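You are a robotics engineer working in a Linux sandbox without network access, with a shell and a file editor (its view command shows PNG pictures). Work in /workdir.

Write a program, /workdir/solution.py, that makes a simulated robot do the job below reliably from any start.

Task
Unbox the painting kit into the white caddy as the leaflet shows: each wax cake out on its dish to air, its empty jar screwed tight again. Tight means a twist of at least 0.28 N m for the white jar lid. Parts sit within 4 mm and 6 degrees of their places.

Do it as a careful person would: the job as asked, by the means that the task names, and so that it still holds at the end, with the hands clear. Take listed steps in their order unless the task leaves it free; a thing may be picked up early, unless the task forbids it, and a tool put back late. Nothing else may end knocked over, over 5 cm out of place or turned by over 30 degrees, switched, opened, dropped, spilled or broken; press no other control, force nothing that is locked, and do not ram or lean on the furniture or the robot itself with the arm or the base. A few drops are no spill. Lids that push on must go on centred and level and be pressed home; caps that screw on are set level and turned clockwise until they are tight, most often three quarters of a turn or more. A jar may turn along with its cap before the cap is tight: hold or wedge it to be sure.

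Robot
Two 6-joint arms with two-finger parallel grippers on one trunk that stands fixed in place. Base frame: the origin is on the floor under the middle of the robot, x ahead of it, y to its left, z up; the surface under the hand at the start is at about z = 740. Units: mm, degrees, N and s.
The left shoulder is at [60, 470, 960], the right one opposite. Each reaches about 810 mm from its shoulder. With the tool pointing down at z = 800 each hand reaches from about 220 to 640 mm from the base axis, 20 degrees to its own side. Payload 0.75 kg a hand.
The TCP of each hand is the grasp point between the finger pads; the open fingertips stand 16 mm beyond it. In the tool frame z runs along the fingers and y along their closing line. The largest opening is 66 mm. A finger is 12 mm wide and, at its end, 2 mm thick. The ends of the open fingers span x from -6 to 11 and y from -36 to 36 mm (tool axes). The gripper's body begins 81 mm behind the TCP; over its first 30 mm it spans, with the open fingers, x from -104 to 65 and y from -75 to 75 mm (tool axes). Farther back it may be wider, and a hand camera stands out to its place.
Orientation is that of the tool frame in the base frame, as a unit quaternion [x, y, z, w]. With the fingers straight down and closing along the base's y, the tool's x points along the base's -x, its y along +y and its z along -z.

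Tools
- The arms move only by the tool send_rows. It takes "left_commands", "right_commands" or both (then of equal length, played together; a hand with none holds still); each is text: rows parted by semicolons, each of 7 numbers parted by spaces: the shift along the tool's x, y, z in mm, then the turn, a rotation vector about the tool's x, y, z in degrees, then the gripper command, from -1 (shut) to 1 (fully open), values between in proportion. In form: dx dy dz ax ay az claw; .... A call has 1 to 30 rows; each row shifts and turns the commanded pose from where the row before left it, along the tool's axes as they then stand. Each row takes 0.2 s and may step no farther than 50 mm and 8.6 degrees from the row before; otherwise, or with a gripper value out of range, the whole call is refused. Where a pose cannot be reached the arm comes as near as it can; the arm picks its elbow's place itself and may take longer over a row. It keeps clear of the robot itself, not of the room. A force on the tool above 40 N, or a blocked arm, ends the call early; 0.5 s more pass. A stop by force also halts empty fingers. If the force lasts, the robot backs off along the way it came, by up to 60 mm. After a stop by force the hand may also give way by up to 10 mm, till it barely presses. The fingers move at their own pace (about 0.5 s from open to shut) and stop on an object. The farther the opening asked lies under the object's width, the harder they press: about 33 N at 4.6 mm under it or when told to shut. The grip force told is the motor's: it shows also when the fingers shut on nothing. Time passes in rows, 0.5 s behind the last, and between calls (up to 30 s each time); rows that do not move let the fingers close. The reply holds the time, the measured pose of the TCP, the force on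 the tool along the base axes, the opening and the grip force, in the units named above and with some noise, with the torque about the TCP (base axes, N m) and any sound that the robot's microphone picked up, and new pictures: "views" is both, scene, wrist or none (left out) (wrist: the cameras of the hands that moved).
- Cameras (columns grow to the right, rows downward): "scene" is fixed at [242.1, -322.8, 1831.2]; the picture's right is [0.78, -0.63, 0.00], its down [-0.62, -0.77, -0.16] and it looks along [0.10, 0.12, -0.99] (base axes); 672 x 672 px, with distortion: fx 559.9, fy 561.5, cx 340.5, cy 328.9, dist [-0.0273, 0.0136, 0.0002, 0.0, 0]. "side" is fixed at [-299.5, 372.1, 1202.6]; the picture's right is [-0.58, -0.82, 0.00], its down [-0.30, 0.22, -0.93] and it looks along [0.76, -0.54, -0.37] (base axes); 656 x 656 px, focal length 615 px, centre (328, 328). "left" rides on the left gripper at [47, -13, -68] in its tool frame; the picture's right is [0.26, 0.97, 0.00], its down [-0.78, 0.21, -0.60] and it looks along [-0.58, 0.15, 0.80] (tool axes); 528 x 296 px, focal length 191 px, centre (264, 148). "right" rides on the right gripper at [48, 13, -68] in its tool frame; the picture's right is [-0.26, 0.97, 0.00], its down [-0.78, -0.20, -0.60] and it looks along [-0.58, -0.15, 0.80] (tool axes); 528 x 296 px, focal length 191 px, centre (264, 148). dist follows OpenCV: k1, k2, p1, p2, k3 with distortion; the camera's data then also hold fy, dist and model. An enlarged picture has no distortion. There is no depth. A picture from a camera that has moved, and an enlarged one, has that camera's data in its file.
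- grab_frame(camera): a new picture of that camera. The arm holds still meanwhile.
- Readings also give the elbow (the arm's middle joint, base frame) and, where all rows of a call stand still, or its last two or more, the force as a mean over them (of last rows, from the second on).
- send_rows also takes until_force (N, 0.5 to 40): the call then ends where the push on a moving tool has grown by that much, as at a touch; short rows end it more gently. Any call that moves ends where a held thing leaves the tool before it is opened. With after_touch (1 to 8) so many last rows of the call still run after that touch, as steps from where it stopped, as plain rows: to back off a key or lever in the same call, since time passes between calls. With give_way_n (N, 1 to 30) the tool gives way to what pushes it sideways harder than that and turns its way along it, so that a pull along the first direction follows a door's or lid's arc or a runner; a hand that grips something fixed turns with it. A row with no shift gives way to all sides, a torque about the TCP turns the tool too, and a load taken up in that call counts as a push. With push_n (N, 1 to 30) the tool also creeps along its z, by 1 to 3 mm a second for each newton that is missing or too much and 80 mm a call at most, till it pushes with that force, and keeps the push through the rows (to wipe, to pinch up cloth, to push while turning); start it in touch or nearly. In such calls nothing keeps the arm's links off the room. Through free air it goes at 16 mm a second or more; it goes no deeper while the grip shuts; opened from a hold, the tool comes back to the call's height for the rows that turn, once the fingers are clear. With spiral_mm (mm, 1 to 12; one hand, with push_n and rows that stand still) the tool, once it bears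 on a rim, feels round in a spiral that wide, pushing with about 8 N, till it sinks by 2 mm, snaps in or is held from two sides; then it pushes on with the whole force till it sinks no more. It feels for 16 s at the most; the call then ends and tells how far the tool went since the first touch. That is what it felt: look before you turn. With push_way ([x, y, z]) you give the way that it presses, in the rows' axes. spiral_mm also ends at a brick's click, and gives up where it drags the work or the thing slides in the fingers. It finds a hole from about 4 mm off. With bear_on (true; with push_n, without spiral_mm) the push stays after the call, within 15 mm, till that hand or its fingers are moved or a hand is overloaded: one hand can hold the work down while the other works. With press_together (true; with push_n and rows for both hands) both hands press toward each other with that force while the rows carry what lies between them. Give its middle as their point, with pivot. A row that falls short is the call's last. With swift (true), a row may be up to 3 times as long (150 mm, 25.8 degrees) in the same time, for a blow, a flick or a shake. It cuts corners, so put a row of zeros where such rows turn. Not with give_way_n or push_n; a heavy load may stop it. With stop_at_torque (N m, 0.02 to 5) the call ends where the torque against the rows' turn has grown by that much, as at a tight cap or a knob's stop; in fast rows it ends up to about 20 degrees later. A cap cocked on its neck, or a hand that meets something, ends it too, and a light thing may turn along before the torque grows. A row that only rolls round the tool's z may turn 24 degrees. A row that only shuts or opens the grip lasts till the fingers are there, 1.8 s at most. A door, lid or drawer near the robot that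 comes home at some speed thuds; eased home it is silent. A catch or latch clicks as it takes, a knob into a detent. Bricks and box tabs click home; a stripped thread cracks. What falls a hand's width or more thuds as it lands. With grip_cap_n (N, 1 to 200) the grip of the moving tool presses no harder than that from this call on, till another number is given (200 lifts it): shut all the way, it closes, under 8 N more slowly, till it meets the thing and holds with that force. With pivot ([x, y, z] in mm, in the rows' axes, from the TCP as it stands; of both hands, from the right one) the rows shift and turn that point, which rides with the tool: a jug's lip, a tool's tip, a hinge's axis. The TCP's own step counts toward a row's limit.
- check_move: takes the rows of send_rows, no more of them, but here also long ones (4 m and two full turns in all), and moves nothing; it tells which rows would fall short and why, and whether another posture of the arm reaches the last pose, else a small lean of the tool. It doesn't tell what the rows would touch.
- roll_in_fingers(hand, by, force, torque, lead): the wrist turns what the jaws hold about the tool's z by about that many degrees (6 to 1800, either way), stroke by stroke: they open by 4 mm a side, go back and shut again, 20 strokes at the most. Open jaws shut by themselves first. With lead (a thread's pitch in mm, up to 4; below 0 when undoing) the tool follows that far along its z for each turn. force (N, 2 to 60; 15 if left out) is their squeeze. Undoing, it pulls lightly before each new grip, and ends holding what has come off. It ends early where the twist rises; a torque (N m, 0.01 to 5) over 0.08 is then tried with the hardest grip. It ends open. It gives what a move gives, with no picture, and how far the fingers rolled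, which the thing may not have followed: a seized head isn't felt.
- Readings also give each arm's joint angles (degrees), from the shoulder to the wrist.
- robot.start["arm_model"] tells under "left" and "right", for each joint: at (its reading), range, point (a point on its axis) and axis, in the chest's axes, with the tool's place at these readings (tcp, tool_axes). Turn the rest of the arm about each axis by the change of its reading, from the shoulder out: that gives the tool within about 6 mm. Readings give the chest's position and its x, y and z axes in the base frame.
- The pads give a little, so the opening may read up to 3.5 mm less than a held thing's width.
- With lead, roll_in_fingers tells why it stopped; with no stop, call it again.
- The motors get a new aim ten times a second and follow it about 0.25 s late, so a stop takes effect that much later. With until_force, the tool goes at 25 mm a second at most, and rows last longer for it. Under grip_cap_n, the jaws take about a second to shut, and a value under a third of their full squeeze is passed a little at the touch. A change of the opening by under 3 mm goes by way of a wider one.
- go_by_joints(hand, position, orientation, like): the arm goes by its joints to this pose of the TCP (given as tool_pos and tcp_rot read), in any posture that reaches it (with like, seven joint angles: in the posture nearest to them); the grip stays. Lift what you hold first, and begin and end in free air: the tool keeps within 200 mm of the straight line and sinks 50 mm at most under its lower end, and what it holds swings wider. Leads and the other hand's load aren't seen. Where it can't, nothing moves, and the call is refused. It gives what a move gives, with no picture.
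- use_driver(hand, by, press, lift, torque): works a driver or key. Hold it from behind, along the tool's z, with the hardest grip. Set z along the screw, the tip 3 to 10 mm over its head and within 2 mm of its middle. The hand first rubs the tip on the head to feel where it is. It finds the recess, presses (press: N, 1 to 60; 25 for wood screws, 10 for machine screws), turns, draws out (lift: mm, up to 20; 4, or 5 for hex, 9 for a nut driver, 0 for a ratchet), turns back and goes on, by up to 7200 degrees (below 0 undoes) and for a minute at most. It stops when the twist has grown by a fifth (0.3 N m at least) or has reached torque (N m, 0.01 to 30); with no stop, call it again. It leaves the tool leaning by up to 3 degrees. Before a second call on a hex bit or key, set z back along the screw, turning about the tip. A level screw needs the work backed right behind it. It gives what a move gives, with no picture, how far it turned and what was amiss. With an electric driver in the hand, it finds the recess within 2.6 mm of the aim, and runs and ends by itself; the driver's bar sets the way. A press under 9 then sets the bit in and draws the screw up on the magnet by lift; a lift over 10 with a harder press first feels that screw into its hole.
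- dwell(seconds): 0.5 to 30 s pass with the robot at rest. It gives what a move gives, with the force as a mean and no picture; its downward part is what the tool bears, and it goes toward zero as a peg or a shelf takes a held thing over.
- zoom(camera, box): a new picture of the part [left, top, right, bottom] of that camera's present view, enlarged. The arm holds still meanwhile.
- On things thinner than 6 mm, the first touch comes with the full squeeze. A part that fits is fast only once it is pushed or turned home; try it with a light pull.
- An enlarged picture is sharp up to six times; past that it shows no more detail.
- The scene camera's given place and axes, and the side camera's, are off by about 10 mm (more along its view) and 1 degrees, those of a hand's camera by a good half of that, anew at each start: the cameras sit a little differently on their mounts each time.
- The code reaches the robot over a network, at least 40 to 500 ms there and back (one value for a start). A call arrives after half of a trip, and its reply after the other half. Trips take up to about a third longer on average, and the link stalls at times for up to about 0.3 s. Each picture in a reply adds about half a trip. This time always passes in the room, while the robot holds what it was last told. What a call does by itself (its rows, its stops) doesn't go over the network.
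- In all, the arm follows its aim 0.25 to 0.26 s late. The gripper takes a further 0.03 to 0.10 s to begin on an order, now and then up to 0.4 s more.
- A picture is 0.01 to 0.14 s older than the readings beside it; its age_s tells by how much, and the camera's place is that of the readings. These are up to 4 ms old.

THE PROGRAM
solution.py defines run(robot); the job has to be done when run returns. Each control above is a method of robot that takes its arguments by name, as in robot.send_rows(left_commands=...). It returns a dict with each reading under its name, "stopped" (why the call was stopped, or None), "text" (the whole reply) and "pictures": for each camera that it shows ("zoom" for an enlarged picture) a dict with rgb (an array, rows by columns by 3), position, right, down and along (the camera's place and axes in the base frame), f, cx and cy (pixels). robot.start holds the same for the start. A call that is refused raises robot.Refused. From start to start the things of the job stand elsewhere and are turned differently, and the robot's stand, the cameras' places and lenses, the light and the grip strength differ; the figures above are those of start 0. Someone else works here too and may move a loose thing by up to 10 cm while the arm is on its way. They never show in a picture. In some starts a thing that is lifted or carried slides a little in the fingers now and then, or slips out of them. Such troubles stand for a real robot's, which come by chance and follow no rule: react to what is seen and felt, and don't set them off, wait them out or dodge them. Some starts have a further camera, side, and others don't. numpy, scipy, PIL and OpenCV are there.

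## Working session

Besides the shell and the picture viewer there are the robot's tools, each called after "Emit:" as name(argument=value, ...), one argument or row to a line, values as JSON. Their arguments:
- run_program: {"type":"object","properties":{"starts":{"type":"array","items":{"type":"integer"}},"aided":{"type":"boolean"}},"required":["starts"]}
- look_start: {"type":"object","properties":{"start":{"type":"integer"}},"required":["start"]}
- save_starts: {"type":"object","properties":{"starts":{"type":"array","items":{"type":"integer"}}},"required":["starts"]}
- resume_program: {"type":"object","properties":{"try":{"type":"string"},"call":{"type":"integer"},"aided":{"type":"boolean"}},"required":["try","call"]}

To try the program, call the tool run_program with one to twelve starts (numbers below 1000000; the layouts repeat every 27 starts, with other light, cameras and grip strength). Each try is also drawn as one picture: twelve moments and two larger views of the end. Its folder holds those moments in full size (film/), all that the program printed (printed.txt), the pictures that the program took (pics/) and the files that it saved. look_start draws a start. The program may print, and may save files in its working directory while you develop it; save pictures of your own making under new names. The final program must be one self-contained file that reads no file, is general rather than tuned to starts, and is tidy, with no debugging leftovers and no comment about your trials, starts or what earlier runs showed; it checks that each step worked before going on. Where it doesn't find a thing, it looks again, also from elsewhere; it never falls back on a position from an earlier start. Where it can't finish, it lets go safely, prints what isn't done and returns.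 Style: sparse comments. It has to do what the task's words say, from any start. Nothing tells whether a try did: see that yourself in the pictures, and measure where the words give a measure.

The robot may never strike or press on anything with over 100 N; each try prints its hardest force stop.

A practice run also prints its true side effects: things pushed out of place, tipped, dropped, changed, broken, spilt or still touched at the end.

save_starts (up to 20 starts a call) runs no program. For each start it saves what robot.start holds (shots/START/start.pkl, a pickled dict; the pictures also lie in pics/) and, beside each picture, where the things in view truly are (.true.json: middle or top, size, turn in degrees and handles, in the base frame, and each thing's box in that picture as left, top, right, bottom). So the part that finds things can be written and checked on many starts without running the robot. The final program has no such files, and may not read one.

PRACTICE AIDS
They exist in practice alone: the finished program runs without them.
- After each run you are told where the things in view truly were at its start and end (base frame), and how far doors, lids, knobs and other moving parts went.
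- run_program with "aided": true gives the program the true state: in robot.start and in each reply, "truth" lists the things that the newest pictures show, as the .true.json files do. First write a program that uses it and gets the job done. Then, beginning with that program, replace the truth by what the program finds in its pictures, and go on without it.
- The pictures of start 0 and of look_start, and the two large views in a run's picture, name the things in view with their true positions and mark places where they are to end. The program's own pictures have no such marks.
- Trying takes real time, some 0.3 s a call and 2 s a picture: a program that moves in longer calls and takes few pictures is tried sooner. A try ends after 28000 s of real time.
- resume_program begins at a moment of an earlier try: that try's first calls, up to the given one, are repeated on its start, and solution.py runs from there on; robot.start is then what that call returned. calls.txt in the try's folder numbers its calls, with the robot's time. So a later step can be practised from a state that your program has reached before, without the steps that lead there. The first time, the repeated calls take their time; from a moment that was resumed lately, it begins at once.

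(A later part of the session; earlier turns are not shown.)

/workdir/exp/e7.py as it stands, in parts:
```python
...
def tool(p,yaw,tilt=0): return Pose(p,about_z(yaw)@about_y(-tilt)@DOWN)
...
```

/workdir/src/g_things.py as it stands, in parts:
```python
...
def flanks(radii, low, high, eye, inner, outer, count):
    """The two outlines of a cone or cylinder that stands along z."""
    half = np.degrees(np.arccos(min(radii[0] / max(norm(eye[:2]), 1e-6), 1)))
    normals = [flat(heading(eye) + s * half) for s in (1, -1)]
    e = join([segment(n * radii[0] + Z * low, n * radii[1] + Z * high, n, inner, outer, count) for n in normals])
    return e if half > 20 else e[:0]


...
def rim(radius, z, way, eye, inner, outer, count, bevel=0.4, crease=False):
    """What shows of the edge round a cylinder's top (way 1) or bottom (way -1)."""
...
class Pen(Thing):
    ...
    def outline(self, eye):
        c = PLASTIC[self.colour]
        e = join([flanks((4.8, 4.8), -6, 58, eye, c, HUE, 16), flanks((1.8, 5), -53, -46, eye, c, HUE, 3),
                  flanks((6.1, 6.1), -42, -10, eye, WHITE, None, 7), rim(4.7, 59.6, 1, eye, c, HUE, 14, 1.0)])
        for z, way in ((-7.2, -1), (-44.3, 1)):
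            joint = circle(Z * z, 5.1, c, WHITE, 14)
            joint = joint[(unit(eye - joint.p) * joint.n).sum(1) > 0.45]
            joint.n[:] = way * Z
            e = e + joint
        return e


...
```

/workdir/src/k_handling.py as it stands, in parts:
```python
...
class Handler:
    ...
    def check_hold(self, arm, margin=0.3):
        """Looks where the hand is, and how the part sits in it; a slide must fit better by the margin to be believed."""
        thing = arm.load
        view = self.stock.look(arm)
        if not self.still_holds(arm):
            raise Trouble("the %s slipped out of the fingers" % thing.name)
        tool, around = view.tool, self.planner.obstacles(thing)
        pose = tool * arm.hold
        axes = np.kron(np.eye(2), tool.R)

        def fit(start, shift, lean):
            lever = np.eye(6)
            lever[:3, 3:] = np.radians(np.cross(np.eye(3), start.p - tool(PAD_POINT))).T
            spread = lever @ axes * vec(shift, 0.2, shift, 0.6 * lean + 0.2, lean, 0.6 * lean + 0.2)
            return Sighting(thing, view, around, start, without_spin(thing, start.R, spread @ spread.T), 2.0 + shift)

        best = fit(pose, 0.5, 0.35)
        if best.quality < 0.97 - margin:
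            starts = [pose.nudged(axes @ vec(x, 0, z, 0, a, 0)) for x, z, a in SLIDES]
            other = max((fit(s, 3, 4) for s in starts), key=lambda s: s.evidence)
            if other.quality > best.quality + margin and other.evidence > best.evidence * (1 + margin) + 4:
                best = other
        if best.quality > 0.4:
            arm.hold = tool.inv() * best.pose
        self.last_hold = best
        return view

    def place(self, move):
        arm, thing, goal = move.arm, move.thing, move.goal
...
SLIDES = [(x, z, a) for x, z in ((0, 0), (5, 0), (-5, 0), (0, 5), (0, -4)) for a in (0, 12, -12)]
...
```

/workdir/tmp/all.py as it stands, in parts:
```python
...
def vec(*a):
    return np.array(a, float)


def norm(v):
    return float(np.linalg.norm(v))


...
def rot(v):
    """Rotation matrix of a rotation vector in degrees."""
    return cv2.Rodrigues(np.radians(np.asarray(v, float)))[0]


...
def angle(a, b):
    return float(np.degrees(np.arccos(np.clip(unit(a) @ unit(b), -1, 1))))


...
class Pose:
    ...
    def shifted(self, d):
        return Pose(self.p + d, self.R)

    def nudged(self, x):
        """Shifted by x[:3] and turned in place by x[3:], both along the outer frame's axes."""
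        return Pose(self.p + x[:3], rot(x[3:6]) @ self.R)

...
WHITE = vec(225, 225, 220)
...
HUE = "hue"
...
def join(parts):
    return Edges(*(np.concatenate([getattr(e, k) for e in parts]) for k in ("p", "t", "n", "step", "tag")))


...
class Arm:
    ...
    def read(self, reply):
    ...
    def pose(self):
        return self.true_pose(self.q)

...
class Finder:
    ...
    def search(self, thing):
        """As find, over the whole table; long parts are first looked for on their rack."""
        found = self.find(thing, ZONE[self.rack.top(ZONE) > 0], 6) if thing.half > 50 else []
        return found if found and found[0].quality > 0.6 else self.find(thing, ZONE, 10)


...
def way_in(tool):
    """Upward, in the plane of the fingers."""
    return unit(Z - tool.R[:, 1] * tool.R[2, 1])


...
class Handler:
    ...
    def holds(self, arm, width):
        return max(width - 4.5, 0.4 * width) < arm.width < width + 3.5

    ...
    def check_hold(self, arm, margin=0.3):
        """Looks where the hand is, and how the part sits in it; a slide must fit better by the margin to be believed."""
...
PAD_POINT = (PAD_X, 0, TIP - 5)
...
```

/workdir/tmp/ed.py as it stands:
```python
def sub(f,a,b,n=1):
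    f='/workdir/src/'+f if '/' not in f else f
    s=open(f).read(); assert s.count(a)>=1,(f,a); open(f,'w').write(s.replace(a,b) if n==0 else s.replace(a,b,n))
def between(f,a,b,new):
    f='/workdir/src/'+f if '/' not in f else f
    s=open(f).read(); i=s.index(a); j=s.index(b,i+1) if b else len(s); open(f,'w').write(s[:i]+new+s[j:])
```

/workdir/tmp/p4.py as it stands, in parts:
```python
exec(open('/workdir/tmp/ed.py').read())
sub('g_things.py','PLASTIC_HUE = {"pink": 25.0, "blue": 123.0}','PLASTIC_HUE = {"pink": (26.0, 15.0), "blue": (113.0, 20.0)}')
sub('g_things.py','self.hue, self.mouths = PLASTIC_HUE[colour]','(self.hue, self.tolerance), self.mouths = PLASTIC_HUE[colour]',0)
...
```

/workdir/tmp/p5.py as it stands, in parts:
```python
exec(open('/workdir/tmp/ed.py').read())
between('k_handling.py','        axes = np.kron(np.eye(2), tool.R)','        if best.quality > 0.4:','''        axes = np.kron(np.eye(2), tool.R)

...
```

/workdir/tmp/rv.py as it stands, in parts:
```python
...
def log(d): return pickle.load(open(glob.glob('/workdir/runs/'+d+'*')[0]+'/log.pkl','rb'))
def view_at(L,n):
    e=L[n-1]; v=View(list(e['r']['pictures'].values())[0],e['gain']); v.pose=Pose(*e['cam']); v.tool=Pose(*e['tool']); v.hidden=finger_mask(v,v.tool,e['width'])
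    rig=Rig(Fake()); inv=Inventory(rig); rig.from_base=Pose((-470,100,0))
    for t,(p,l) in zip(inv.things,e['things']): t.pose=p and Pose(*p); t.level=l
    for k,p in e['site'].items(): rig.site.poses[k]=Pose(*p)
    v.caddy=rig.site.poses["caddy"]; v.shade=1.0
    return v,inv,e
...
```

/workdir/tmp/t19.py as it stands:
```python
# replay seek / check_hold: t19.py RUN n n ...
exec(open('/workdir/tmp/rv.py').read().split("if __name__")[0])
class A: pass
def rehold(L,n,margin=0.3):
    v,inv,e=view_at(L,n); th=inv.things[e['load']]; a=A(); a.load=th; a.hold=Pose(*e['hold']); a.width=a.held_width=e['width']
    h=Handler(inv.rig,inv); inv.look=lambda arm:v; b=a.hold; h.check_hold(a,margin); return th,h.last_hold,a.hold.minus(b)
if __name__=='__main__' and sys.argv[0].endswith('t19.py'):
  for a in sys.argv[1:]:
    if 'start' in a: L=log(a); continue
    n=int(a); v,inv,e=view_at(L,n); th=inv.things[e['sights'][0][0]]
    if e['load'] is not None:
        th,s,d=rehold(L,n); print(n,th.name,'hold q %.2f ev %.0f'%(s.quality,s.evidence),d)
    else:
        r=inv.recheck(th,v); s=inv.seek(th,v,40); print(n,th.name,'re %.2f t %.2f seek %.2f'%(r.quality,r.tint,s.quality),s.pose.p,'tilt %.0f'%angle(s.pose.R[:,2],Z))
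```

View /workdir/tmp/m.png

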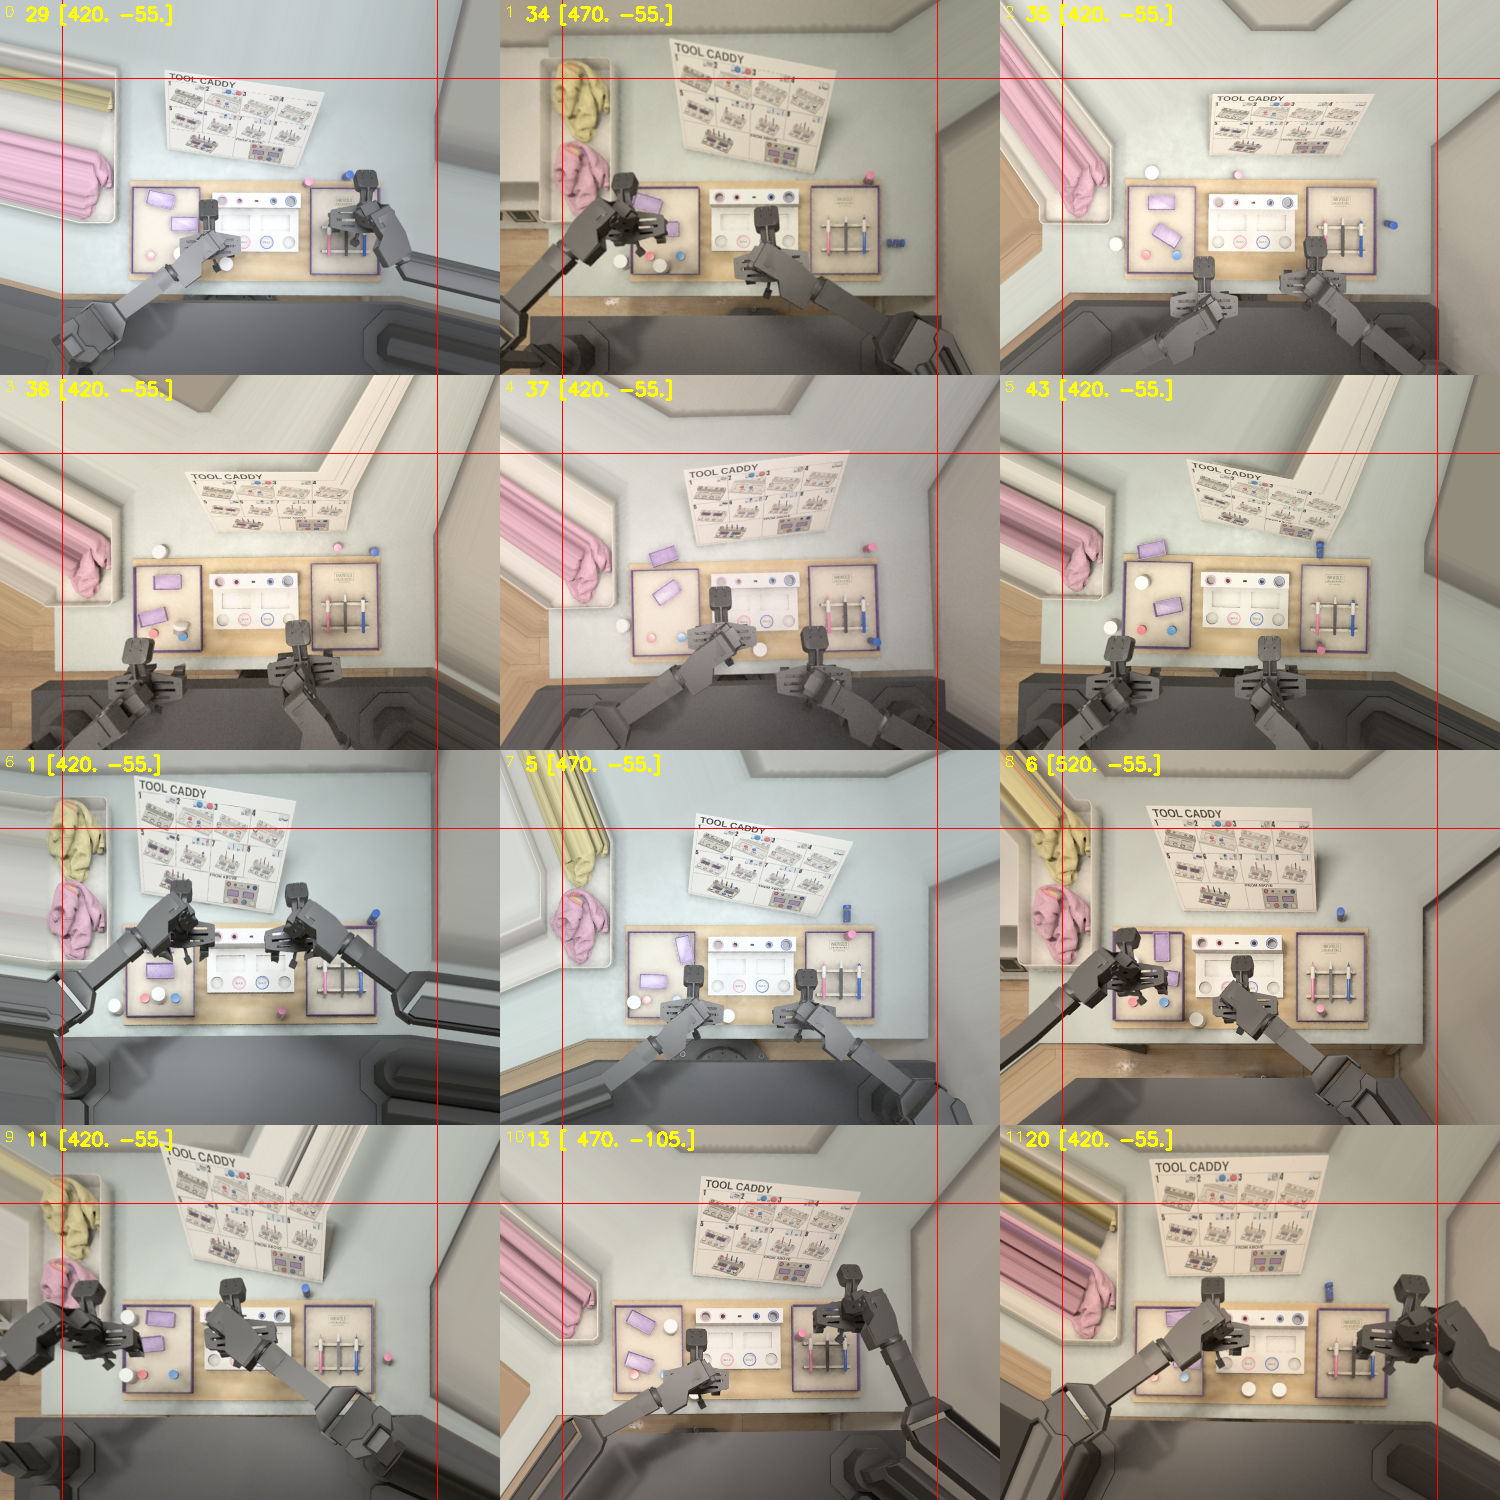

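```bash
cd /workdir && python3 - <<'EOF'
import glob,re
for d in sorted(glob.glob('runs/02[345]*')):
    name=None; prev=None; k=0
    for l in open(d+'/out.txt'):
        if l.startswith('TRANSFER'): name=' '.join(l.split()[6:11]); k=0
        m=re.search(r'look (\d+)',l)
        if m: n=m.group(1)
        m=re.search(r'hold q (\S+).*? d \[(.*?)\].*?tilt (\S+) err \[(.*?)\] true tilt (\S+)',l)
        if m:
            k+=1; e=[float(x) for x in m.group(4).split()]; dd=[float(x) for x in m.group(2).split()]
            if k<=2 and (abs(e[2])>2.2 or abs(float(m.group(3))-float(m.group(5)))>3 or max(map(abs,dd))>1.5 or float(m.group(1))<0.42) and not('jar' in name and float(m.group(3))>50 and float(m.group(1))>0.42 and max(map(abs,dd))<1.5):
                print(d[5:],n,name[:26],'q',m.group(1),'d',[round(x,1) for x in dd],'err',[round(x,1) for x in e],'tilt',m.group(3),m.group(5))
EOF
```

```text
023_start32 79 blue tube right 50 -40 q 0.47 d [0.4, 0.0, 0.3, -0.0, -0.0, 0.0] err [1.8, 1.1, -0.2] tilt 0.5 7
023_start32 81 blue tube right 50 -40 q 0.40 d [0.0, 0.0, 0.0, 0.0, 0.0, 0.0] err [2.1, 0.6, 0.2] tilt 0.5 7
023_start32 171 tweezers right -45 45 [ q 0.78 d [-3.0, 0.1, 0.5, 0.2, 0.7, 0.1] err [-0.6, -0.5, -3.1] tilt 0.4 0
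023_start32 173 tweezers right -45 45 [ q 0.78 d [0.0, 0.1, -0.0, 0.1, 0.0, 0.1] err [-0.2, -0.4, -2.5] tilt 0.5 1
024_start31 266 blue tube right 12 12 q 0.85 d [-5.1, -0.0, 2.8, -0.1, -8.3, -0.0] err [-4.0, 0.2, -4.1] tilt 8.4 0
024_start31 268 blue tube right 12 12 q 0.75 d [-0.3, 0.0, -0.3, 0.0, 0.1, 0.0] err [-4.4, 0.6, -4.4] tilt 0.2 8
024_start31 320 pink pen right -24 68 q 0.73 d [-0.0, 0.0, -0.0, 0.1, 0.0, 0.1] err [-0.3, -0.8, -2.2] tilt 0.9 1
025_start29 431 blue tube right 12 12 q 0.71 d [0.0, -0.0, 0.1, -0.0, 0.0, 0.0] err [-0.5, 0.2, -2.2] tilt 0.6 0
025_start29 458 pink pen right -31 60 q 0.77 d [2.3, -0.1, 1.1, 0.2, -0.7, 0.5] err [2.4, -0.1, 1.2] tilt 0.5 5
025_start29 460 pink pen right -31 60 q 0.72 d [-0.0, -0.0, -0.0, -0.0, -0.0, 0.0] err [2.2, 0.0, 1.9] tilt 0.7 4
025_start34 212 lilac tray right -0 0 q 0.79 d [-0.9, 0.2, 4.7, -0.8, -0.0, 1.1] err [0.5, -0.3, -0.4] tilt 0.5 2
025_start34 235 pink tube right 40 40 q 0.22 d [0.0, 0.0, 0.0, 0.0, 0.0, 0.0] err [-0.2, -0.5, 3.4] tilt 0.7 2
025_start34 237 pink tube right 40 40 q 0.80 d [-3.9, -0.1, -0.3, 0.2, -7.3, 0.3] err [-3.2, -1.1, 1.8] tilt 7.5 1
025_start35 318 lilac tray left 25 25 q 0.90 d [-3.7, 0.2, 5.2, -1.7, 0.0, -0.6] err [0.3, -0.2, 0.3] tilt 1.8 0
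025_start35 440 pink pen right -31 60 q 0.82 d [-1.2, 0.0, -0.8, 0.0, -9.1, -0.0] err [0.0, 0.5, 0.4] tilt 8.8 8
025_start36 147 jar left -32 52 [-83.22 q 0.64 d [-0.3, -0.0, 0.1, 0.0, -0.0, 0.0] err [0.5, 0.1, 1.0] tilt 0.4 4
025_start36 313 pink pen right -31 60 q 0.81 d [-1.6, 0.1, -1.8, -0.2, -8.3, -0.6] err [-1.8, -0.5, -0.5] tilt 8.4 5
025_start43 316 lilac tray left -17 -15 q 0.87 d [1.7, 0.0, 6.1, -0.2, -0.5, -0.2] err [-0.4, -0.4, -0.4] tilt 0.6 1
025_start43 431 pink pen right -31 60 q 0.76 d [1.6, -0.2, 2.0, 0.5, -1.5, 0.2] err [3.3, 0.5, -0.1] tilt 1.3 6
025_start43 435 pink pen right -31 60 q 0.80 d [-0.0, -0.1, -0.1, 0.0, -0.0, 0.0] err [2.7, 0.1, 0.8] tilt 0.1 5
```

```bash
cd /workdir && grep -h -A9 "TRANSFER.*pink pen" runs/025_start29/out.txt runs/025_start43/out.txt | cut -c1-170; python3 tmp/rv.py 025_start29 454 458 025_start43 427 431
```

```text
TRANSFER 443 t 733.6 real 1176 pink pen right -31 60 [ -43.26 -227.64  777.4 ] -> [ 65.  52. 817.] final 5+1 q [ 47.  20. 132. -68.  31. 104.] [ 63.  53.  70. -76.  53. -
  look 446 right  [ 0.15  0.26  0.04 -0.22 -0.1   0.02] F [ 0.4 -0.7  1.1]
  seek pink pen q 0.82 shown 0.86 tint 0.82 [ -43.08 -227.72  777.45] tilt 90.0 err [-0.08  0.28 -0.55] true tilt 90 yaw 90.0 
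  settle [ 0.28 -1.45 -1.68] -> [ 0.1   0.28  0.42 -0.11 -0.24  0.06] 0.2 in 1 F [0.  0.5 1.5]
  settle [-0.43 -0.74  0.43] -> [-0.43 -0.74  0.43 -0.04 -0.25 -0.01] 0.4 in 0 F [1.2 1.1 3. ]
  look 450 right  [ 0.24  0.35  0.16  0.03 -0.02 -0.05] F [1.2 1.1 3. ]
  seek pink pen q 0.86 shown 0.93 tint 0.83 [ -43.72 -227.57  777.44] tilt 90.0 err [-0.72  0.43 -0.56] true tilt 90 yaw 90.0 
  settle [-1.31 -0.83  0.25] -> [ 0.55 -0.18  0.78  0.51 -0.08  0.13] 0.8 in 3 F [-0.3 -1.1  1.6]
  grip 454 (0, 20) 8.5 21.3 F [1.2 1.1 2.4]
  look 458 right  [ 0.14 -0.25 -0.06 -0.12 -0.01 -0.1 ] F [-0.9 -2.2  0.9]
--
TRANSFER 419 t 763.8 real 1089 pink pen right -31 60 [ -43.42 -227.55  777.4 ] -> [ 65.  52. 817.] final 5+1 q [ 48.  20. 132. -69.  31. 107.] [ 63.  53.  70. -77.  53. -
  look 421 right  [-0.46  0.14 -0.22 -0.03  0.12  0.06] F [0.1 0.1 1.3]
  seek pink pen q 0.73 shown 0.80 tint 0.80 [ -42.89 -227.78  777.48] tilt 90.0 err [ 0.11  0.22 -0.52] true tilt 90 yaw 90.0 
  settle [-0.74 -1.99 -0.28] -> [-0.92 -0.46  0.23 -0.34  0.16  0.13] 0.8 in 1 F [0.6 0.2 1.4]
  settle [-0.65 -1.26 -0.59] -> [-0.65 -1.26 -0.59 -0.3   0.1   0.18] 0.7 in 0 F [-0.3  0.7  1.4]
  look 425 right  [ 0.11 -0.31  0.09  0.    0.   -0.04] F [-0.3  0.7  1.4]
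  seek pink pen q 0.85 shown 1.00 tint 0.83 [ -43.27 -227.87  777.5 ] tilt 90.0 err [-0.27  0.13 -0.5 ] true tilt 90 yaw 90.0 
  settle [-1.14 -1.05 -0.66] -> [-0.73 -0.03  0.43 -0.08 -0.05 -0.3 ] 0.7 in 1 F [1.2 1.9 1.7]
  grip 427 (0, 20) 8.6 19.8 F [1.2 0.6 3.3]
  look 431 right NOT FIXED [0. 0. 0. 0. 0. 0.] F [-0.8 -3.9  0.9]Traceback (most recent call last):
  File "/workdir/tmp/rv.py", line 24, in <module>
    else: ims.append(overlay(L,int(a.rstrip('s')),1.5 if len(sys.argv)<7 else 1,a.endswith('s')))
                     ~~~~~~~^^^^^^^^^^^^^^^^^^^^^^^^^^^^^^^^^^^^^^^^^^^^^^^^^^^^^^^^^^^^^^^^^^^^
  File "/workdir/tmp/rv.py", line 14, in overlay
    v,inv,e=view_at(L,n); im=draw(v,np.zeros((0,3)),k=k)
            ~~~~~~~^^^^^
  File "/workdir/tmp/rv.py", line 7, in view_at
    e=L[n-1]; v=View(list(e['r']['pictures'].values())[0],e['gain']); v.pose=Pose(*e['cam']); v.tool=Pose(*e['tool']); v.hidden=finger_mask(v,v.tool,e['width'])
                     ~~~~~~~~~~~~~~~~~~~~~~~~~~~~~~~~~^^^
IndexError: list index out of range
```

View /workdir/tmp/m.png

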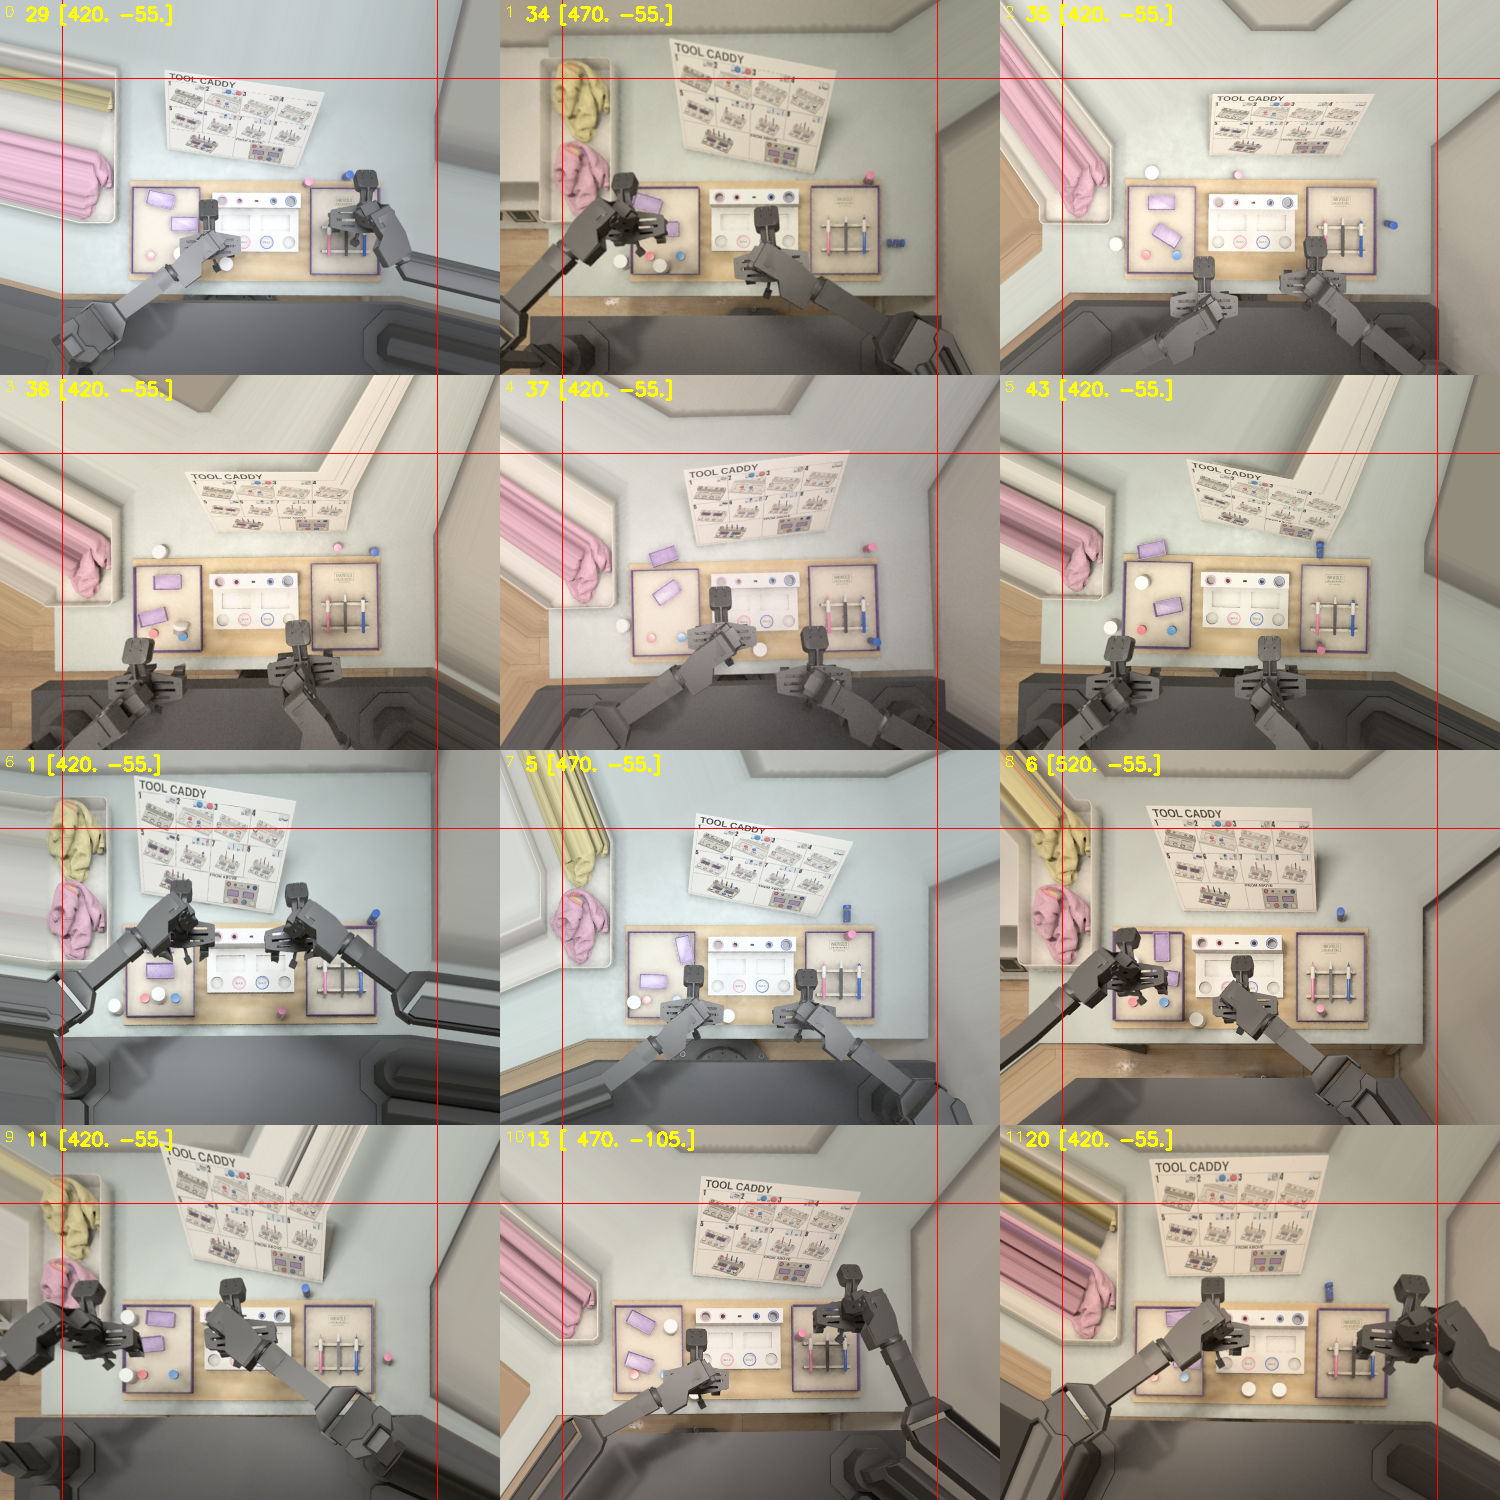

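```bash
cd /workdir && python3 tmp/rv.py 025_start29 450 458 025_start35 440 025_start43 431 && python3 - <<'EOF'
exec(open('/workdir/tmp/rv.py').read().split("if __name__")[0])
for d,a,b in (('025_start29',450,458),('025_start43',425,431)):
    L=log(d)
    for n in range(a,b+1):
        e=L[n-1]; r=e['r']; t=[x for x in r.get('truth',[]) if 'pink placing' in x['name']]
        print(n,e['c'],len(e['k'].get('right_commands','').split(';')),Pose(*e['pose']['right']).p,r.get('right_ft_force'),r.get('right_gripper_width'),t and (t[0]['centre'],t[0]['tilt']))
EOF
```

```text
450 grab_frame 1 [ -56.29 -225.42  786.34] None None ([377.0, -283.0, 778.0], 90)
451 send_rows 1 [ -58.58 -226.32  785.  ] [-1.0, -0.2, 0.8] 21.7 ([377.0, -283.0, 778.0], 90)
452 send_rows 1 [ -57.47 -224.5   785.9 ] [0.2, 0.0, 1.8] 21.7 ([377.0, -283.0, 778.0], 90)
453 send_rows 1 [ -57.91 -225.72  785.96] [-0.3, -1.1, 1.6] 21.7 ([377.0, -283.0, 778.0], 90)
454 send_rows 1 [ -58.22 -226.84  785.37] [1.2, 1.1, 2.4] 8.5 ([376.0, -283.0, 778.0], 90)
455 send_rows 8 [ -59.64 -225.05  814.54] [0.5, -0.3, -3.8] 8.6 ([375.0, -282.0, 807.0], 92)
456 send_rows 30 [ 57.01  44.86 973.27] [-2.7, -6.8, -0.6] 8.7 ([485.0, -7.0, 959.0], 14)
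457 send_rows 6 [ 56.16  55.06 897.27] [-0.9, -2.2, 0.9] 8.7 ([484.0, 0.0, 883.0], 5)
458 grab_frame 1 [ 56.16  55.06 897.27] None None ([484.0, 0.0, 883.0], 5)
425 grab_frame 1 [ -55.88 -224.88  787.36] None None ([377.0, -283.0, 778.0], 90)
426 send_rows 1 [ -56.18 -226.21  786.37] [1.2, 1.9, 1.7] 22.4 ([377.0, -283.0, 778.0], 90)
427 send_rows 1 [ -56.99 -226.6   785.97] [1.2, 0.6, 3.3] 8.6 ([377.0, -283.0, 778.0], 90)
428 send_rows 8 [ -58.04 -226.29  815.41] [0.2, -0.7, -3.4] 8.4 ([376.0, -282.0, 807.0], 92)
429 send_rows 30 [ 56.79  41.9  975.78] [-2.4, -6.8, 0.2] 8.8 ([486.0, -11.0, 963.0], 14)
430 send_rows 6 [ 56.14  51.31 899.09] [-0.8, -3.9, 0.9] 8.8 ([484.0, -4.0, 886.0], 6)
431 grab_frame 1 [ 56.14  51.31 899.09] None None ([484.0, -4.0, 886.0], 6)
```

View /workdir/tmp/m.png

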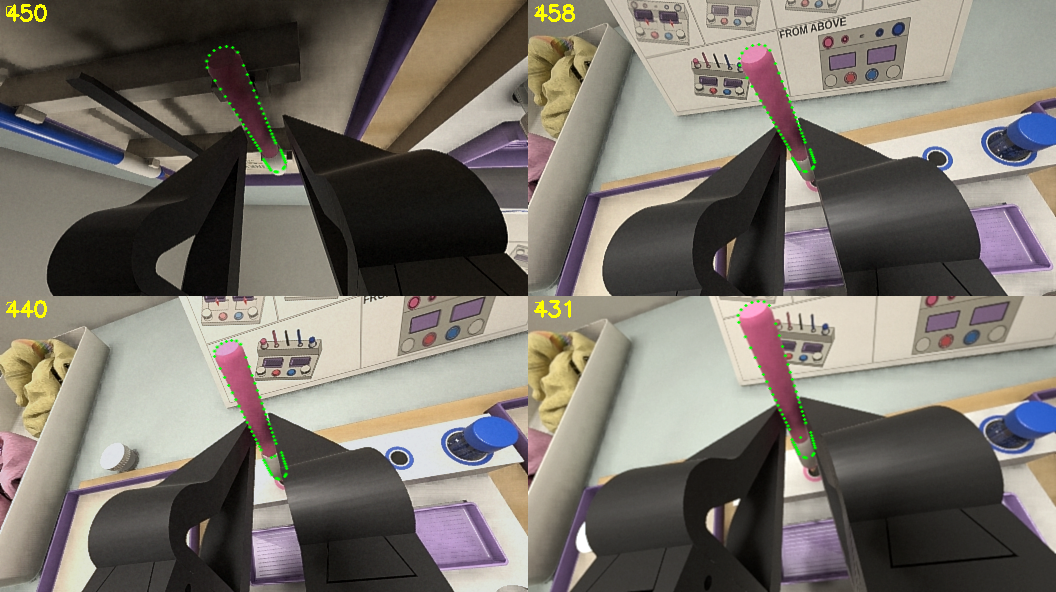

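```bash
cd /workdir && cat > tmp/t25.py <<'EOF'
# slide benchmark: believed hold is perturbed, check_hold must find the true one
exec(open('/workdir/tmp/t19.py').read().split("if __name__=='__main__' and sys")[0])
import collections,os,re
if not os.path.exists('tmp/holds.pkl'):
    cases=[]
    for d in sorted(glob.glob('runs/02[345]*')):
        L=log(d.split('/')[1]); k=0; cnt=collections.Counter()
        for l in open(d+'/out.txt'):
            if l.startswith('TRANSFER'): k=0
            m=re.search(r'look (\d+)',l)
            if m: n=int(m.group(1))
            m=re.search(r'hold q (\S+).*? d \[(.*?)\].*?tilt (\S+) err \[(.*?)\] true tilt (\S+)',l)
            if m:
                k+=1; e=[float(x) for x in m.group(4).split()]; dd=[float(x) for x in m.group(2).split()]; E=L[n-1]
                if k==1 and max(map(abs,e))<1.6 and abs(float(m.group(3))-float(m.group(5)))<2 and max(map(abs,dd))<1.5 and float(m.group(3))<10 and cnt[E['load']]<2:
                    cnt[E['load']]+=1; cases.append((d[5:],n,E))
    pickle.dump(cases,open('tmp/holds.pkl','wb'))
S=collections.defaultdict(list); bad=[]
for d,n,e in pickle.load(open('tmp/holds.pkl','rb')):
    v,inv,_=view_at([e],1); th=inv.things[e['load']]
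    if len(sys.argv)>1 and not any(a in th.name for a in sys.argv[1:]): continue
    ref=Pose(*e['sights'][0][1]); pad=Pose(v.tool(PAD_POINT)); up=way_in(v.tool)
    for kind,start in [('none',v.tool*Pose(*e['hold']))]+[('drop',ref.shifted(up*h)) for h in (3,6)]+[('pivot',pad*Pose(R=rot(v.tool.R[:,1]*a))*pad.inv()*ref) for a in (7,-7)]:
        a=A(); a.load=th; a.hold=v.tool.inv()*start; a.width=a.held_width=e['width']
        h=Handler(inv.rig,inv); inv.look=lambda arm:v; h.check_hold(a); got=v.tool*a.hold
        err=got(-Z*th.half)-ref(-Z*th.half); S[th.noun,kind].append((norm(err[:2]),abs(err[2]),angle(got.R[:,2],ref.R[:,2])))
        if kind=='none' and norm(err[:2])>1.5: bad.append((d,n,th.name,err.round(1)))
for noun in sorted({k[0] for k in S}):
    print('%-10s'%noun,' | '.join('%s n%d xy>1.5:%d >3:%d z>2.5:%d a>4:%d'%(kind,len(a),(a[:,0]>1.5).sum(),(a[:,0]>3).sum(),(a[:,1]>2.5).sum(),(a[:,2]>4).sum()) for kind in ('none','drop','pivot') for a in [np.array(S[noun,kind])]))
print(bad)
EOF
time python3 tmp/t25.py
```

```text
jar        none n11 xy>1.5:0 >3:0 z>2.5:0 a>4:0 | drop n22 xy>1.5:11 >3:2 z>2.5:3 a>4:5 | pivot n22 xy>1.5:18 >3:4 z>2.5:0 a>4:17
lilac tray none n24 xy>1.5:0 >3:0 z>2.5:0 a>4:0 | drop n48 xy>1.5:5 >3:5 z>2.5:0 a>4:1 | pivot n48 xy>1.5:8 >3:1 z>2.5:0 a>4:16
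pen        none n18 xy>1.5:0 >3:0 z>2.5:0 a>4:0 | drop n36 xy>1.5:1 >3:1 z>2.5:33 a>4:0 | pivot n36 xy>1.5:27 >3:19 z>2.5:3 a>4:5
tube       none n21 xy>1.5:0 >3:0 z>2.5:0 a>4:0 | drop n42 xy>1.5:23 >3:19 z>2.5:10 a>4:17 | pivot n42 xy>1.5:38 >3:35 z>2.5:0 a>4:35
tweezers   none n9 xy>1.5:0 >3:0 z>2.5:0 a>4:0 | drop n18 xy>1.5:2 >3:0 z>2.5:16 a>4:0 | pivot n18 xy>1.5:12 >3:3 z>2.5:5 a>4:3
wax cake   none n19 xy>1.5:0 >3:0 z>2.5:0 a>4:0 | drop n38 xy>1.5:5 >3:0 z>2.5:5 a>4:16 | pivot n38 xy>1.5:1 >3:0 z>2.5:1 a>4:36
[]
real	1m6.208s
user	1m5.501s
sys	0m0.810s
```

```bash
cd /workdir && cp -r src tmp/src_025 && cat > tmp/p6.py <<'EOF'
exec(open('/workdir/tmp/ed.py').read())
between('k_handling.py','        best = fit(pose, 0.5, 0.35)','        self.last_hold','''        best = fit(pose, 0.5, 0.35)
        slides = ([pose.shifted(-h * way_in(tool)) for h in (2.5, 5, 7.5)], 0.7, 0.5, margin / 3), \\
                 ([pad.nudged(np.r_[0, 0, 0, a * tool.R[:, 1]]) * pad.inv() * pose for a in (-10, -5, 0, 5, 10)], 0.7, 3, margin * 0.7), \\
                 ([pose.nudged(axes @ vec(x, 0, z, 0, a, 0)) for x, z, a in SLIDES], 3, 4, margin)
        for starts, shift, lean, need in slides:
            if best.share < 0.97 - need:
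                other = max((fit(s, shift, lean) for s in starts), key=lambda s: s.evidence)
                if other.share > best.share + need and other.evidence > best.evidence * (1 + need) + 2:
                    best = other
        if best.share > 0.4:
            arm.hold = tool.inv() * best.pose
''')
sub('k_handling.py','        axes = np.kron(np.eye(2), tool.R)\n','        axes, pad = np.kron(np.eye(2), tool.R), Pose(tool(PAD_POINT))\n')
sub('k_handling.py','start.p - tool(PAD_POINT))','start.p - pad.p)')
sub('g_things.py','flanks((6.1, 6.1), -42, -10, eye, WHITE, None, 7), rim(4.7, 59.6, 1, eye, c, HUE, 14, 1.0)])','flanks((6.1, 6.1), -42, -10, eye, WHITE, None, 7), rim(4.7, 59.6, 1, eye, c, HUE, 14, 1.0),\n                  rim(6.1, -45, -1, eye, WHITE, None, 16)[:None if eye[2] > 0 else 0]])')
EOF
python3 tmp/p6.py; time python3 tmp/t25.py
```

```text
jar        none n11 xy>1.5:0 >3:0 z>2.5:0 a>4:0 | drop n22 xy>1.5:0 >3:0 z>2.5:0 a>4:0 | pivot n22 xy>1.5:16 >3:3 z>2.5:0 a>4:12
lilac tray none n24 xy>1.5:0 >3:0 z>2.5:0 a>4:0 | drop n48 xy>1.5:0 >3:0 z>2.5:0 a>4:0 | pivot n48 xy>1.5:5 >3:0 z>2.5:4 a>4:12
pen        none n18 xy>1.5:0 >3:0 z>2.5:0 a>4:0 | drop n36 xy>1.5:0 >3:0 z>2.5:8 a>4:0 | pivot n36 xy>1.5:2 >3:0 z>2.5:0 a>4:0
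tube       none n21 xy>1.5:0 >3:0 z>2.5:0 a>4:0 | drop n42 xy>1.5:0 >3:0 z>2.5:1 a>4:0 | pivot n42 xy>1.5:36 >3:35 z>2.5:0 a>4:35
tweezers   none n9 xy>1.5:0 >3:0 z>2.5:0 a>4:0 | drop n18 xy>1.5:1 >3:1 z>2.5:11 a>4:1 | pivot n18 xy>1.5:11 >3:7 z>2.5:2 a>4:4
wax cake   none n19 xy>1.5:0 >3:0 z>2.5:0 a>4:1 | drop n38 xy>1.5:0 >3:0 z>2.5:0 a>4:0 | pivot n38 xy>1.5:0 >3:0 z>2.5:0 a>4:31
[]
real	0m52.876s
user	0m52.841s
sys	0m0.176s
```

```bash
cd /workdir && cat src/c_model.py | sed -n 1,170p
```

```text
# ---------------------------------------------------------------- the caddy, the board and the cartons
# The work frame starts under the caddy's middle, with x toward its tall rail and the base frame's heights.

TABLE, BOARD, FLOOR, RIM, DECK, RAIL, RACK = 740.0, 749.0, 753.0, 769.0, 765.0, 801.0, 771.0
COLOUR_SIDE = {"pink": 1.0, "blue": -1.0}
DISH = {c: vec(-61, 36 * s, DECK) for c, s in COLOUR_SIDE.items()}
TUBE_HOLE = {c: vec(65, 105 * s, RAIL) for c, s in COLOUR_SIDE.items()}
PEN_HOLE = {c: vec(65, 52 * s, RAIL) for c, s in COLOUR_SIDE.items()}
WELLS = [vec(-61, 105 * s, DECK) for s in (1, -1)]
BEDS = [vec(-1, 62 * s, DECK) for s in (1, -1)]
SLOT = vec(65, 0, RAIL)
CARTON_HALF, BOARD_HALF = (138.0, 108.0), (160.0, 400.0)
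RINGS = [(c, place[c], r) for c in COLOUR_SIDE for place, r in ((DISH, 17.0), (TUBE_HOLE, 13.4), (PEN_HOLE, 6.9))]


def sides(half):
    return (X, Y, half[0], half[1]), (-X, Y, half[0], half[1]), (Y, X, half[1], half[0]), (-Y, X, half[1], half[0])


def caddy_edges():
    parts = [rectangle(SLOT, 3.25, 5.75, BLACK, WHITE, 1.5), rectangle(vec(67.5, 0, RAIL), 22.5, 135, WHITE, None, 6)]
    for colour, centre, r in RINGS:
        count = int(2 * r) + 16
        parts += [circle(centre + 0.3 * Z, r + 4.3, RING[colour], WHITE, count),
                  circle(centre + 0.3 * Z, r + 0.9, WHITE, RING[colour], count, FINE)]
    for s, well, bed in zip((1, -1), WELLS, BEDS):
        parts += [circle(well, 19.85, SHADE, WHITE, 36), rectangle(bed, 25.2, 45.2, SHADE, WHITE, 5),
                  segment((-90, 135 * s, DECK), (45, 135 * s, DECK), s * Y, WHITE, None, 22)]
    return join(parts + [segment((-90, -135, DECK), (-90, 135, DECK), -X, WHITE, None, 44)])


def carton_edges(eye):
    parts = []
    for out, along, reach, half in sides(CARTON_HALF):
        for face, inset, foot, colour in ((out, 0.0, (0.0, 750.6), WOOD), (-out, 3.1, (4.8, FLOOR), CREAM)):
            p = out * (reach - inset - 1.4 * (face @ out)) + Z * (RIM - 1.3)
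            k = unit(np.cross(along, eye - p))
            p = p + 1.4 * k * np.sign(k @ face)
            low = out * (reach - foot[0]) + Z * foot[1]
            if (eye - low) @ face > 0:
                p = low
            parts.append(segment(p - along * (half - 14), p + along * (half - 14), face, PURPLE, colour, 22))
    return join(parts)


def board_edges(eye):
    parts = []
    for out, along, reach, half in sides(BOARD_HALF):
        p = out * reach + Z * (BOARD - 0.9)
        e = segment(p - along * half, p + along * half, out, WOOD, GREEN, int(half / 8))
        parts.append(e if (eye - p) @ out < 0 else e[:0])
    return join(parts)


CADDY_EDGES = caddy_edges()
CARTON_SOLIDS = open_box(*CARTON_HALF, 3, BOARD, FLOOR, RIM)
RACK_SOLIDS = sum((box((x, x + 7), (-77, 77), (FLOOR, RACK)) for x in (-67, 8)), Solids())
RACK_SOLIDS += sum((box((x, x + 7), (y - 2.5, y + 2.5), (RACK, 778)) for x in (-67, 8) for y in (-66, -44, 44, 66)), Solids())
RACK_TOP = box((-67, 15), (-77, 77), (FLOOR, RACK))
FIXTURES = {
    "caddy": (Pose(), lambda eye: CADDY_EDGES, box((-90, 90), (-135, 135), (BOARD, DECK)) + box((45, 90), (-135, 135), (BOARD, RAIL))),
    "board": (Pose((-25, 0, 0)), board_edges, box((-160, 160), (-400, 400), (TABLE, BOARD)) + box((-235, 900), (-900, 900), (600, TABLE))),
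    "left carton": (Pose((-25, 282, 0)), carton_edges, CARTON_SOLIDS),
    "right carton": (Pose((-25, -282, 0)), carton_edges, CARTON_SOLIDS + RACK_SOLIDS)}


class Site:
    """Where the fixtures stand in the work frame."""

    def __init__(self):
        self.poses = {name: entry[0] for name, entry in FIXTURES.items()}
        self.clutter = Solids()

    def solids(self):
        return sum((FIXTURES[name][2].moved(pose) for name, pose in self.poses.items()), Solids())

    def edges(self, view, names=FIXTURES, margin=-40):
        """The fixtures' edges that the view should show."""
        eye = view.pose.p
        e = join([FIXTURES[n][1](self.poses[n].inv()(eye)).moved(self.poses[n]) for n in names])
        e = e[view.inside(view.project(e.p), margin) & ((e.p - eye) @ view.pose.R[:, 2] > 25)]
        e = e[(e.tag != FINE) | (view.f / np.linalg.norm(e.p - eye, axis=1) > 2.2)]
        return e[~(self.solids() + self.clutter).hides(e.p, eye, 1.4)]

    def marks(self):
        """Points on the coloured rings and on the cartons' walls, by colour."""
        marks = {c: self.poses["caddy"](np.vstack([circle(p, r + 2.6, WHITE, None, 16).p for k, p, r in RINGS if k == c]))
                 for c in COLOUR_SIDE}
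        wall = rectangle(Z * 762, 136, 106, WHITE, None, 16).p
        return dict(marks, purple=np.vstack([self.poses[side + " carton"](wall) for side in SIDE]))

    def fit_camera(self, view, spread, reaches=(6, 4, 2.5, 2), start=np.zeros(6)):
        """Fits a nudge of the view's pose to the fixtures."""
        base = view.pose
        view.pose = base.nudged(start)
        e, view.pose = self.edges(view), base
        if len(e) < 10:
            return None
        return fit_edges(lambda x: [(view, e, base.nudged(x), True)], start, spread, reaches, np.zeros(6))

    def search_camera(self, view, spread, turn):
        """As fit_camera, for a view whose pose may be off by several degrees."""
        maps = {k: np.sqrt(cv2.GaussianBlur(m.astype(np.float32), (0, 0), 0.014 * view.f)) for k, m in mark_maps(view.img).items()}
        grid = np.linspace(-turn, turn, 2 * int(turn / 1.6) + 3)
        turns = np.stack(np.meshgrid(grid, grid, grid), -1).reshape(-1, 3)
        Rs = Rotation.from_rotvec(np.radians(turns)).as_matrix() @ view.pose.R
        score = np.zeros(len(turns))
        for name, points in self.marks().items():
            d = (points - view.pose.p) @ Rs
            uv = d[..., :2] / np.maximum(d[..., 2:], 1e-3) * view.f + view.c
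            score += (view.sample(uv, maps[name]) * view.inside(uv)).sum(1)
        fits = []
        for _ in range(6):
            best = turns[score.argmax()]
            score[np.linalg.norm(turns - best, axis=1) < 3] = -1
            fits.append(self.fit_camera(view, spread, (10, 9, 7, 5, 4, 3, 2, 2), np.r_[0, 0, 0, best]))
        return max((f for f in fits if f), key=lambda f: f.count, default=None)

    def colour_gain(self, views):
        """The factors that give the cartons' floors their known colour."""
        grid = np.mgrid[-115:116:10, -85:86:10, FLOOR:FLOOR + 1].reshape(3, -1).T
        points = np.vstack([self.poses[side + " carton"](grid) for side in SIDE])
        seen = np.vstack([v.sample(v.project(points))[v.open_at(v.project(points))] for v in views])
        seen = seen[seen.sum(1) > np.percentile(seen.sum(1), 45)] if len(seen) > 40 else CREAM[None]
        return CREAM / np.median(seen, 0)


def chroma(img):
    level = np.log(cv2.GaussianBlur(img, (0, 0), 0.7) + 12)
    return level[..., 0] - level[..., 1], level[..., 2] - level[..., 1], level.mean(2)


def mark_maps(img):
    red, blue, light = chroma(img)
    red, blue = red - np.median(red) + 0.05, blue - np.median(blue) - 0.08
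    return {"pink": np.clip((np.minimum(red - 0.12, blue + 0.02)) / 0.1, 0, 1) * (light > 4.6) * (blue < red),
            "blue": np.clip((blue - red - 0.3) / 0.2, 0, 1) * (blue > 0.1),
            "purple": np.clip(np.minimum(blue - 0.05, red - 0.08) / 0.1, 0, 1) * (light < 4.8)}


def find_layout(view, cell=4.0):
    """A rough pose of the work frame in the base frame from an overhead view, and how well it matches."""
    def features(img):
        red, blue, light = chroma(img.astype(np.float32))
        return np.dstack([2 * red, blue, 0.25 * np.maximum(light, np.median(light) - 0.3)])

    x, y = np.mgrid[-210:161:cell, -424:425:cell]
    pattern = np.tile(GREEN, x.shape + (1,))
    pattern[(np.abs(x + 25) < BOARD_HALF[0]) & (np.abs(y) < BOARD_HALF[1])] = WOOD
    pattern[(np.abs(x) < 90) & (np.abs(y) < 135)] = WHITE
    for rim, colour in ((1, PURPLE), (-6, CREAM)):
        pattern[(np.abs(x + 25) < CARTON_HALF[0] + rim) & (np.abs(np.abs(y) - 282) < CARTON_HALF[1] + rim)] = colour
    pattern, best = features(pattern), (-1, None)
    grid = np.mgrid[-460:461:cell, -800:801:cell, 0:1].transpose(1, 2, 3, 0)[:, :, 0]
    for turn in np.arange(-45, 46, 1.5):
        frame = planar(470, 0, turn)
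        match = cv2.matchTemplate(features(view.sample(view.project(frame(grid) + Z * 760))), pattern, cv2.TM_CCOEFF_NORMED)
        _, score, _, (j, i) = cv2.minMaxLoc(match)
        if score > best[0]:
            best = score, frame * Pose(grid[i, j] - (x[0, 0], y[0, 0], 0))
    return best[::-1]
```

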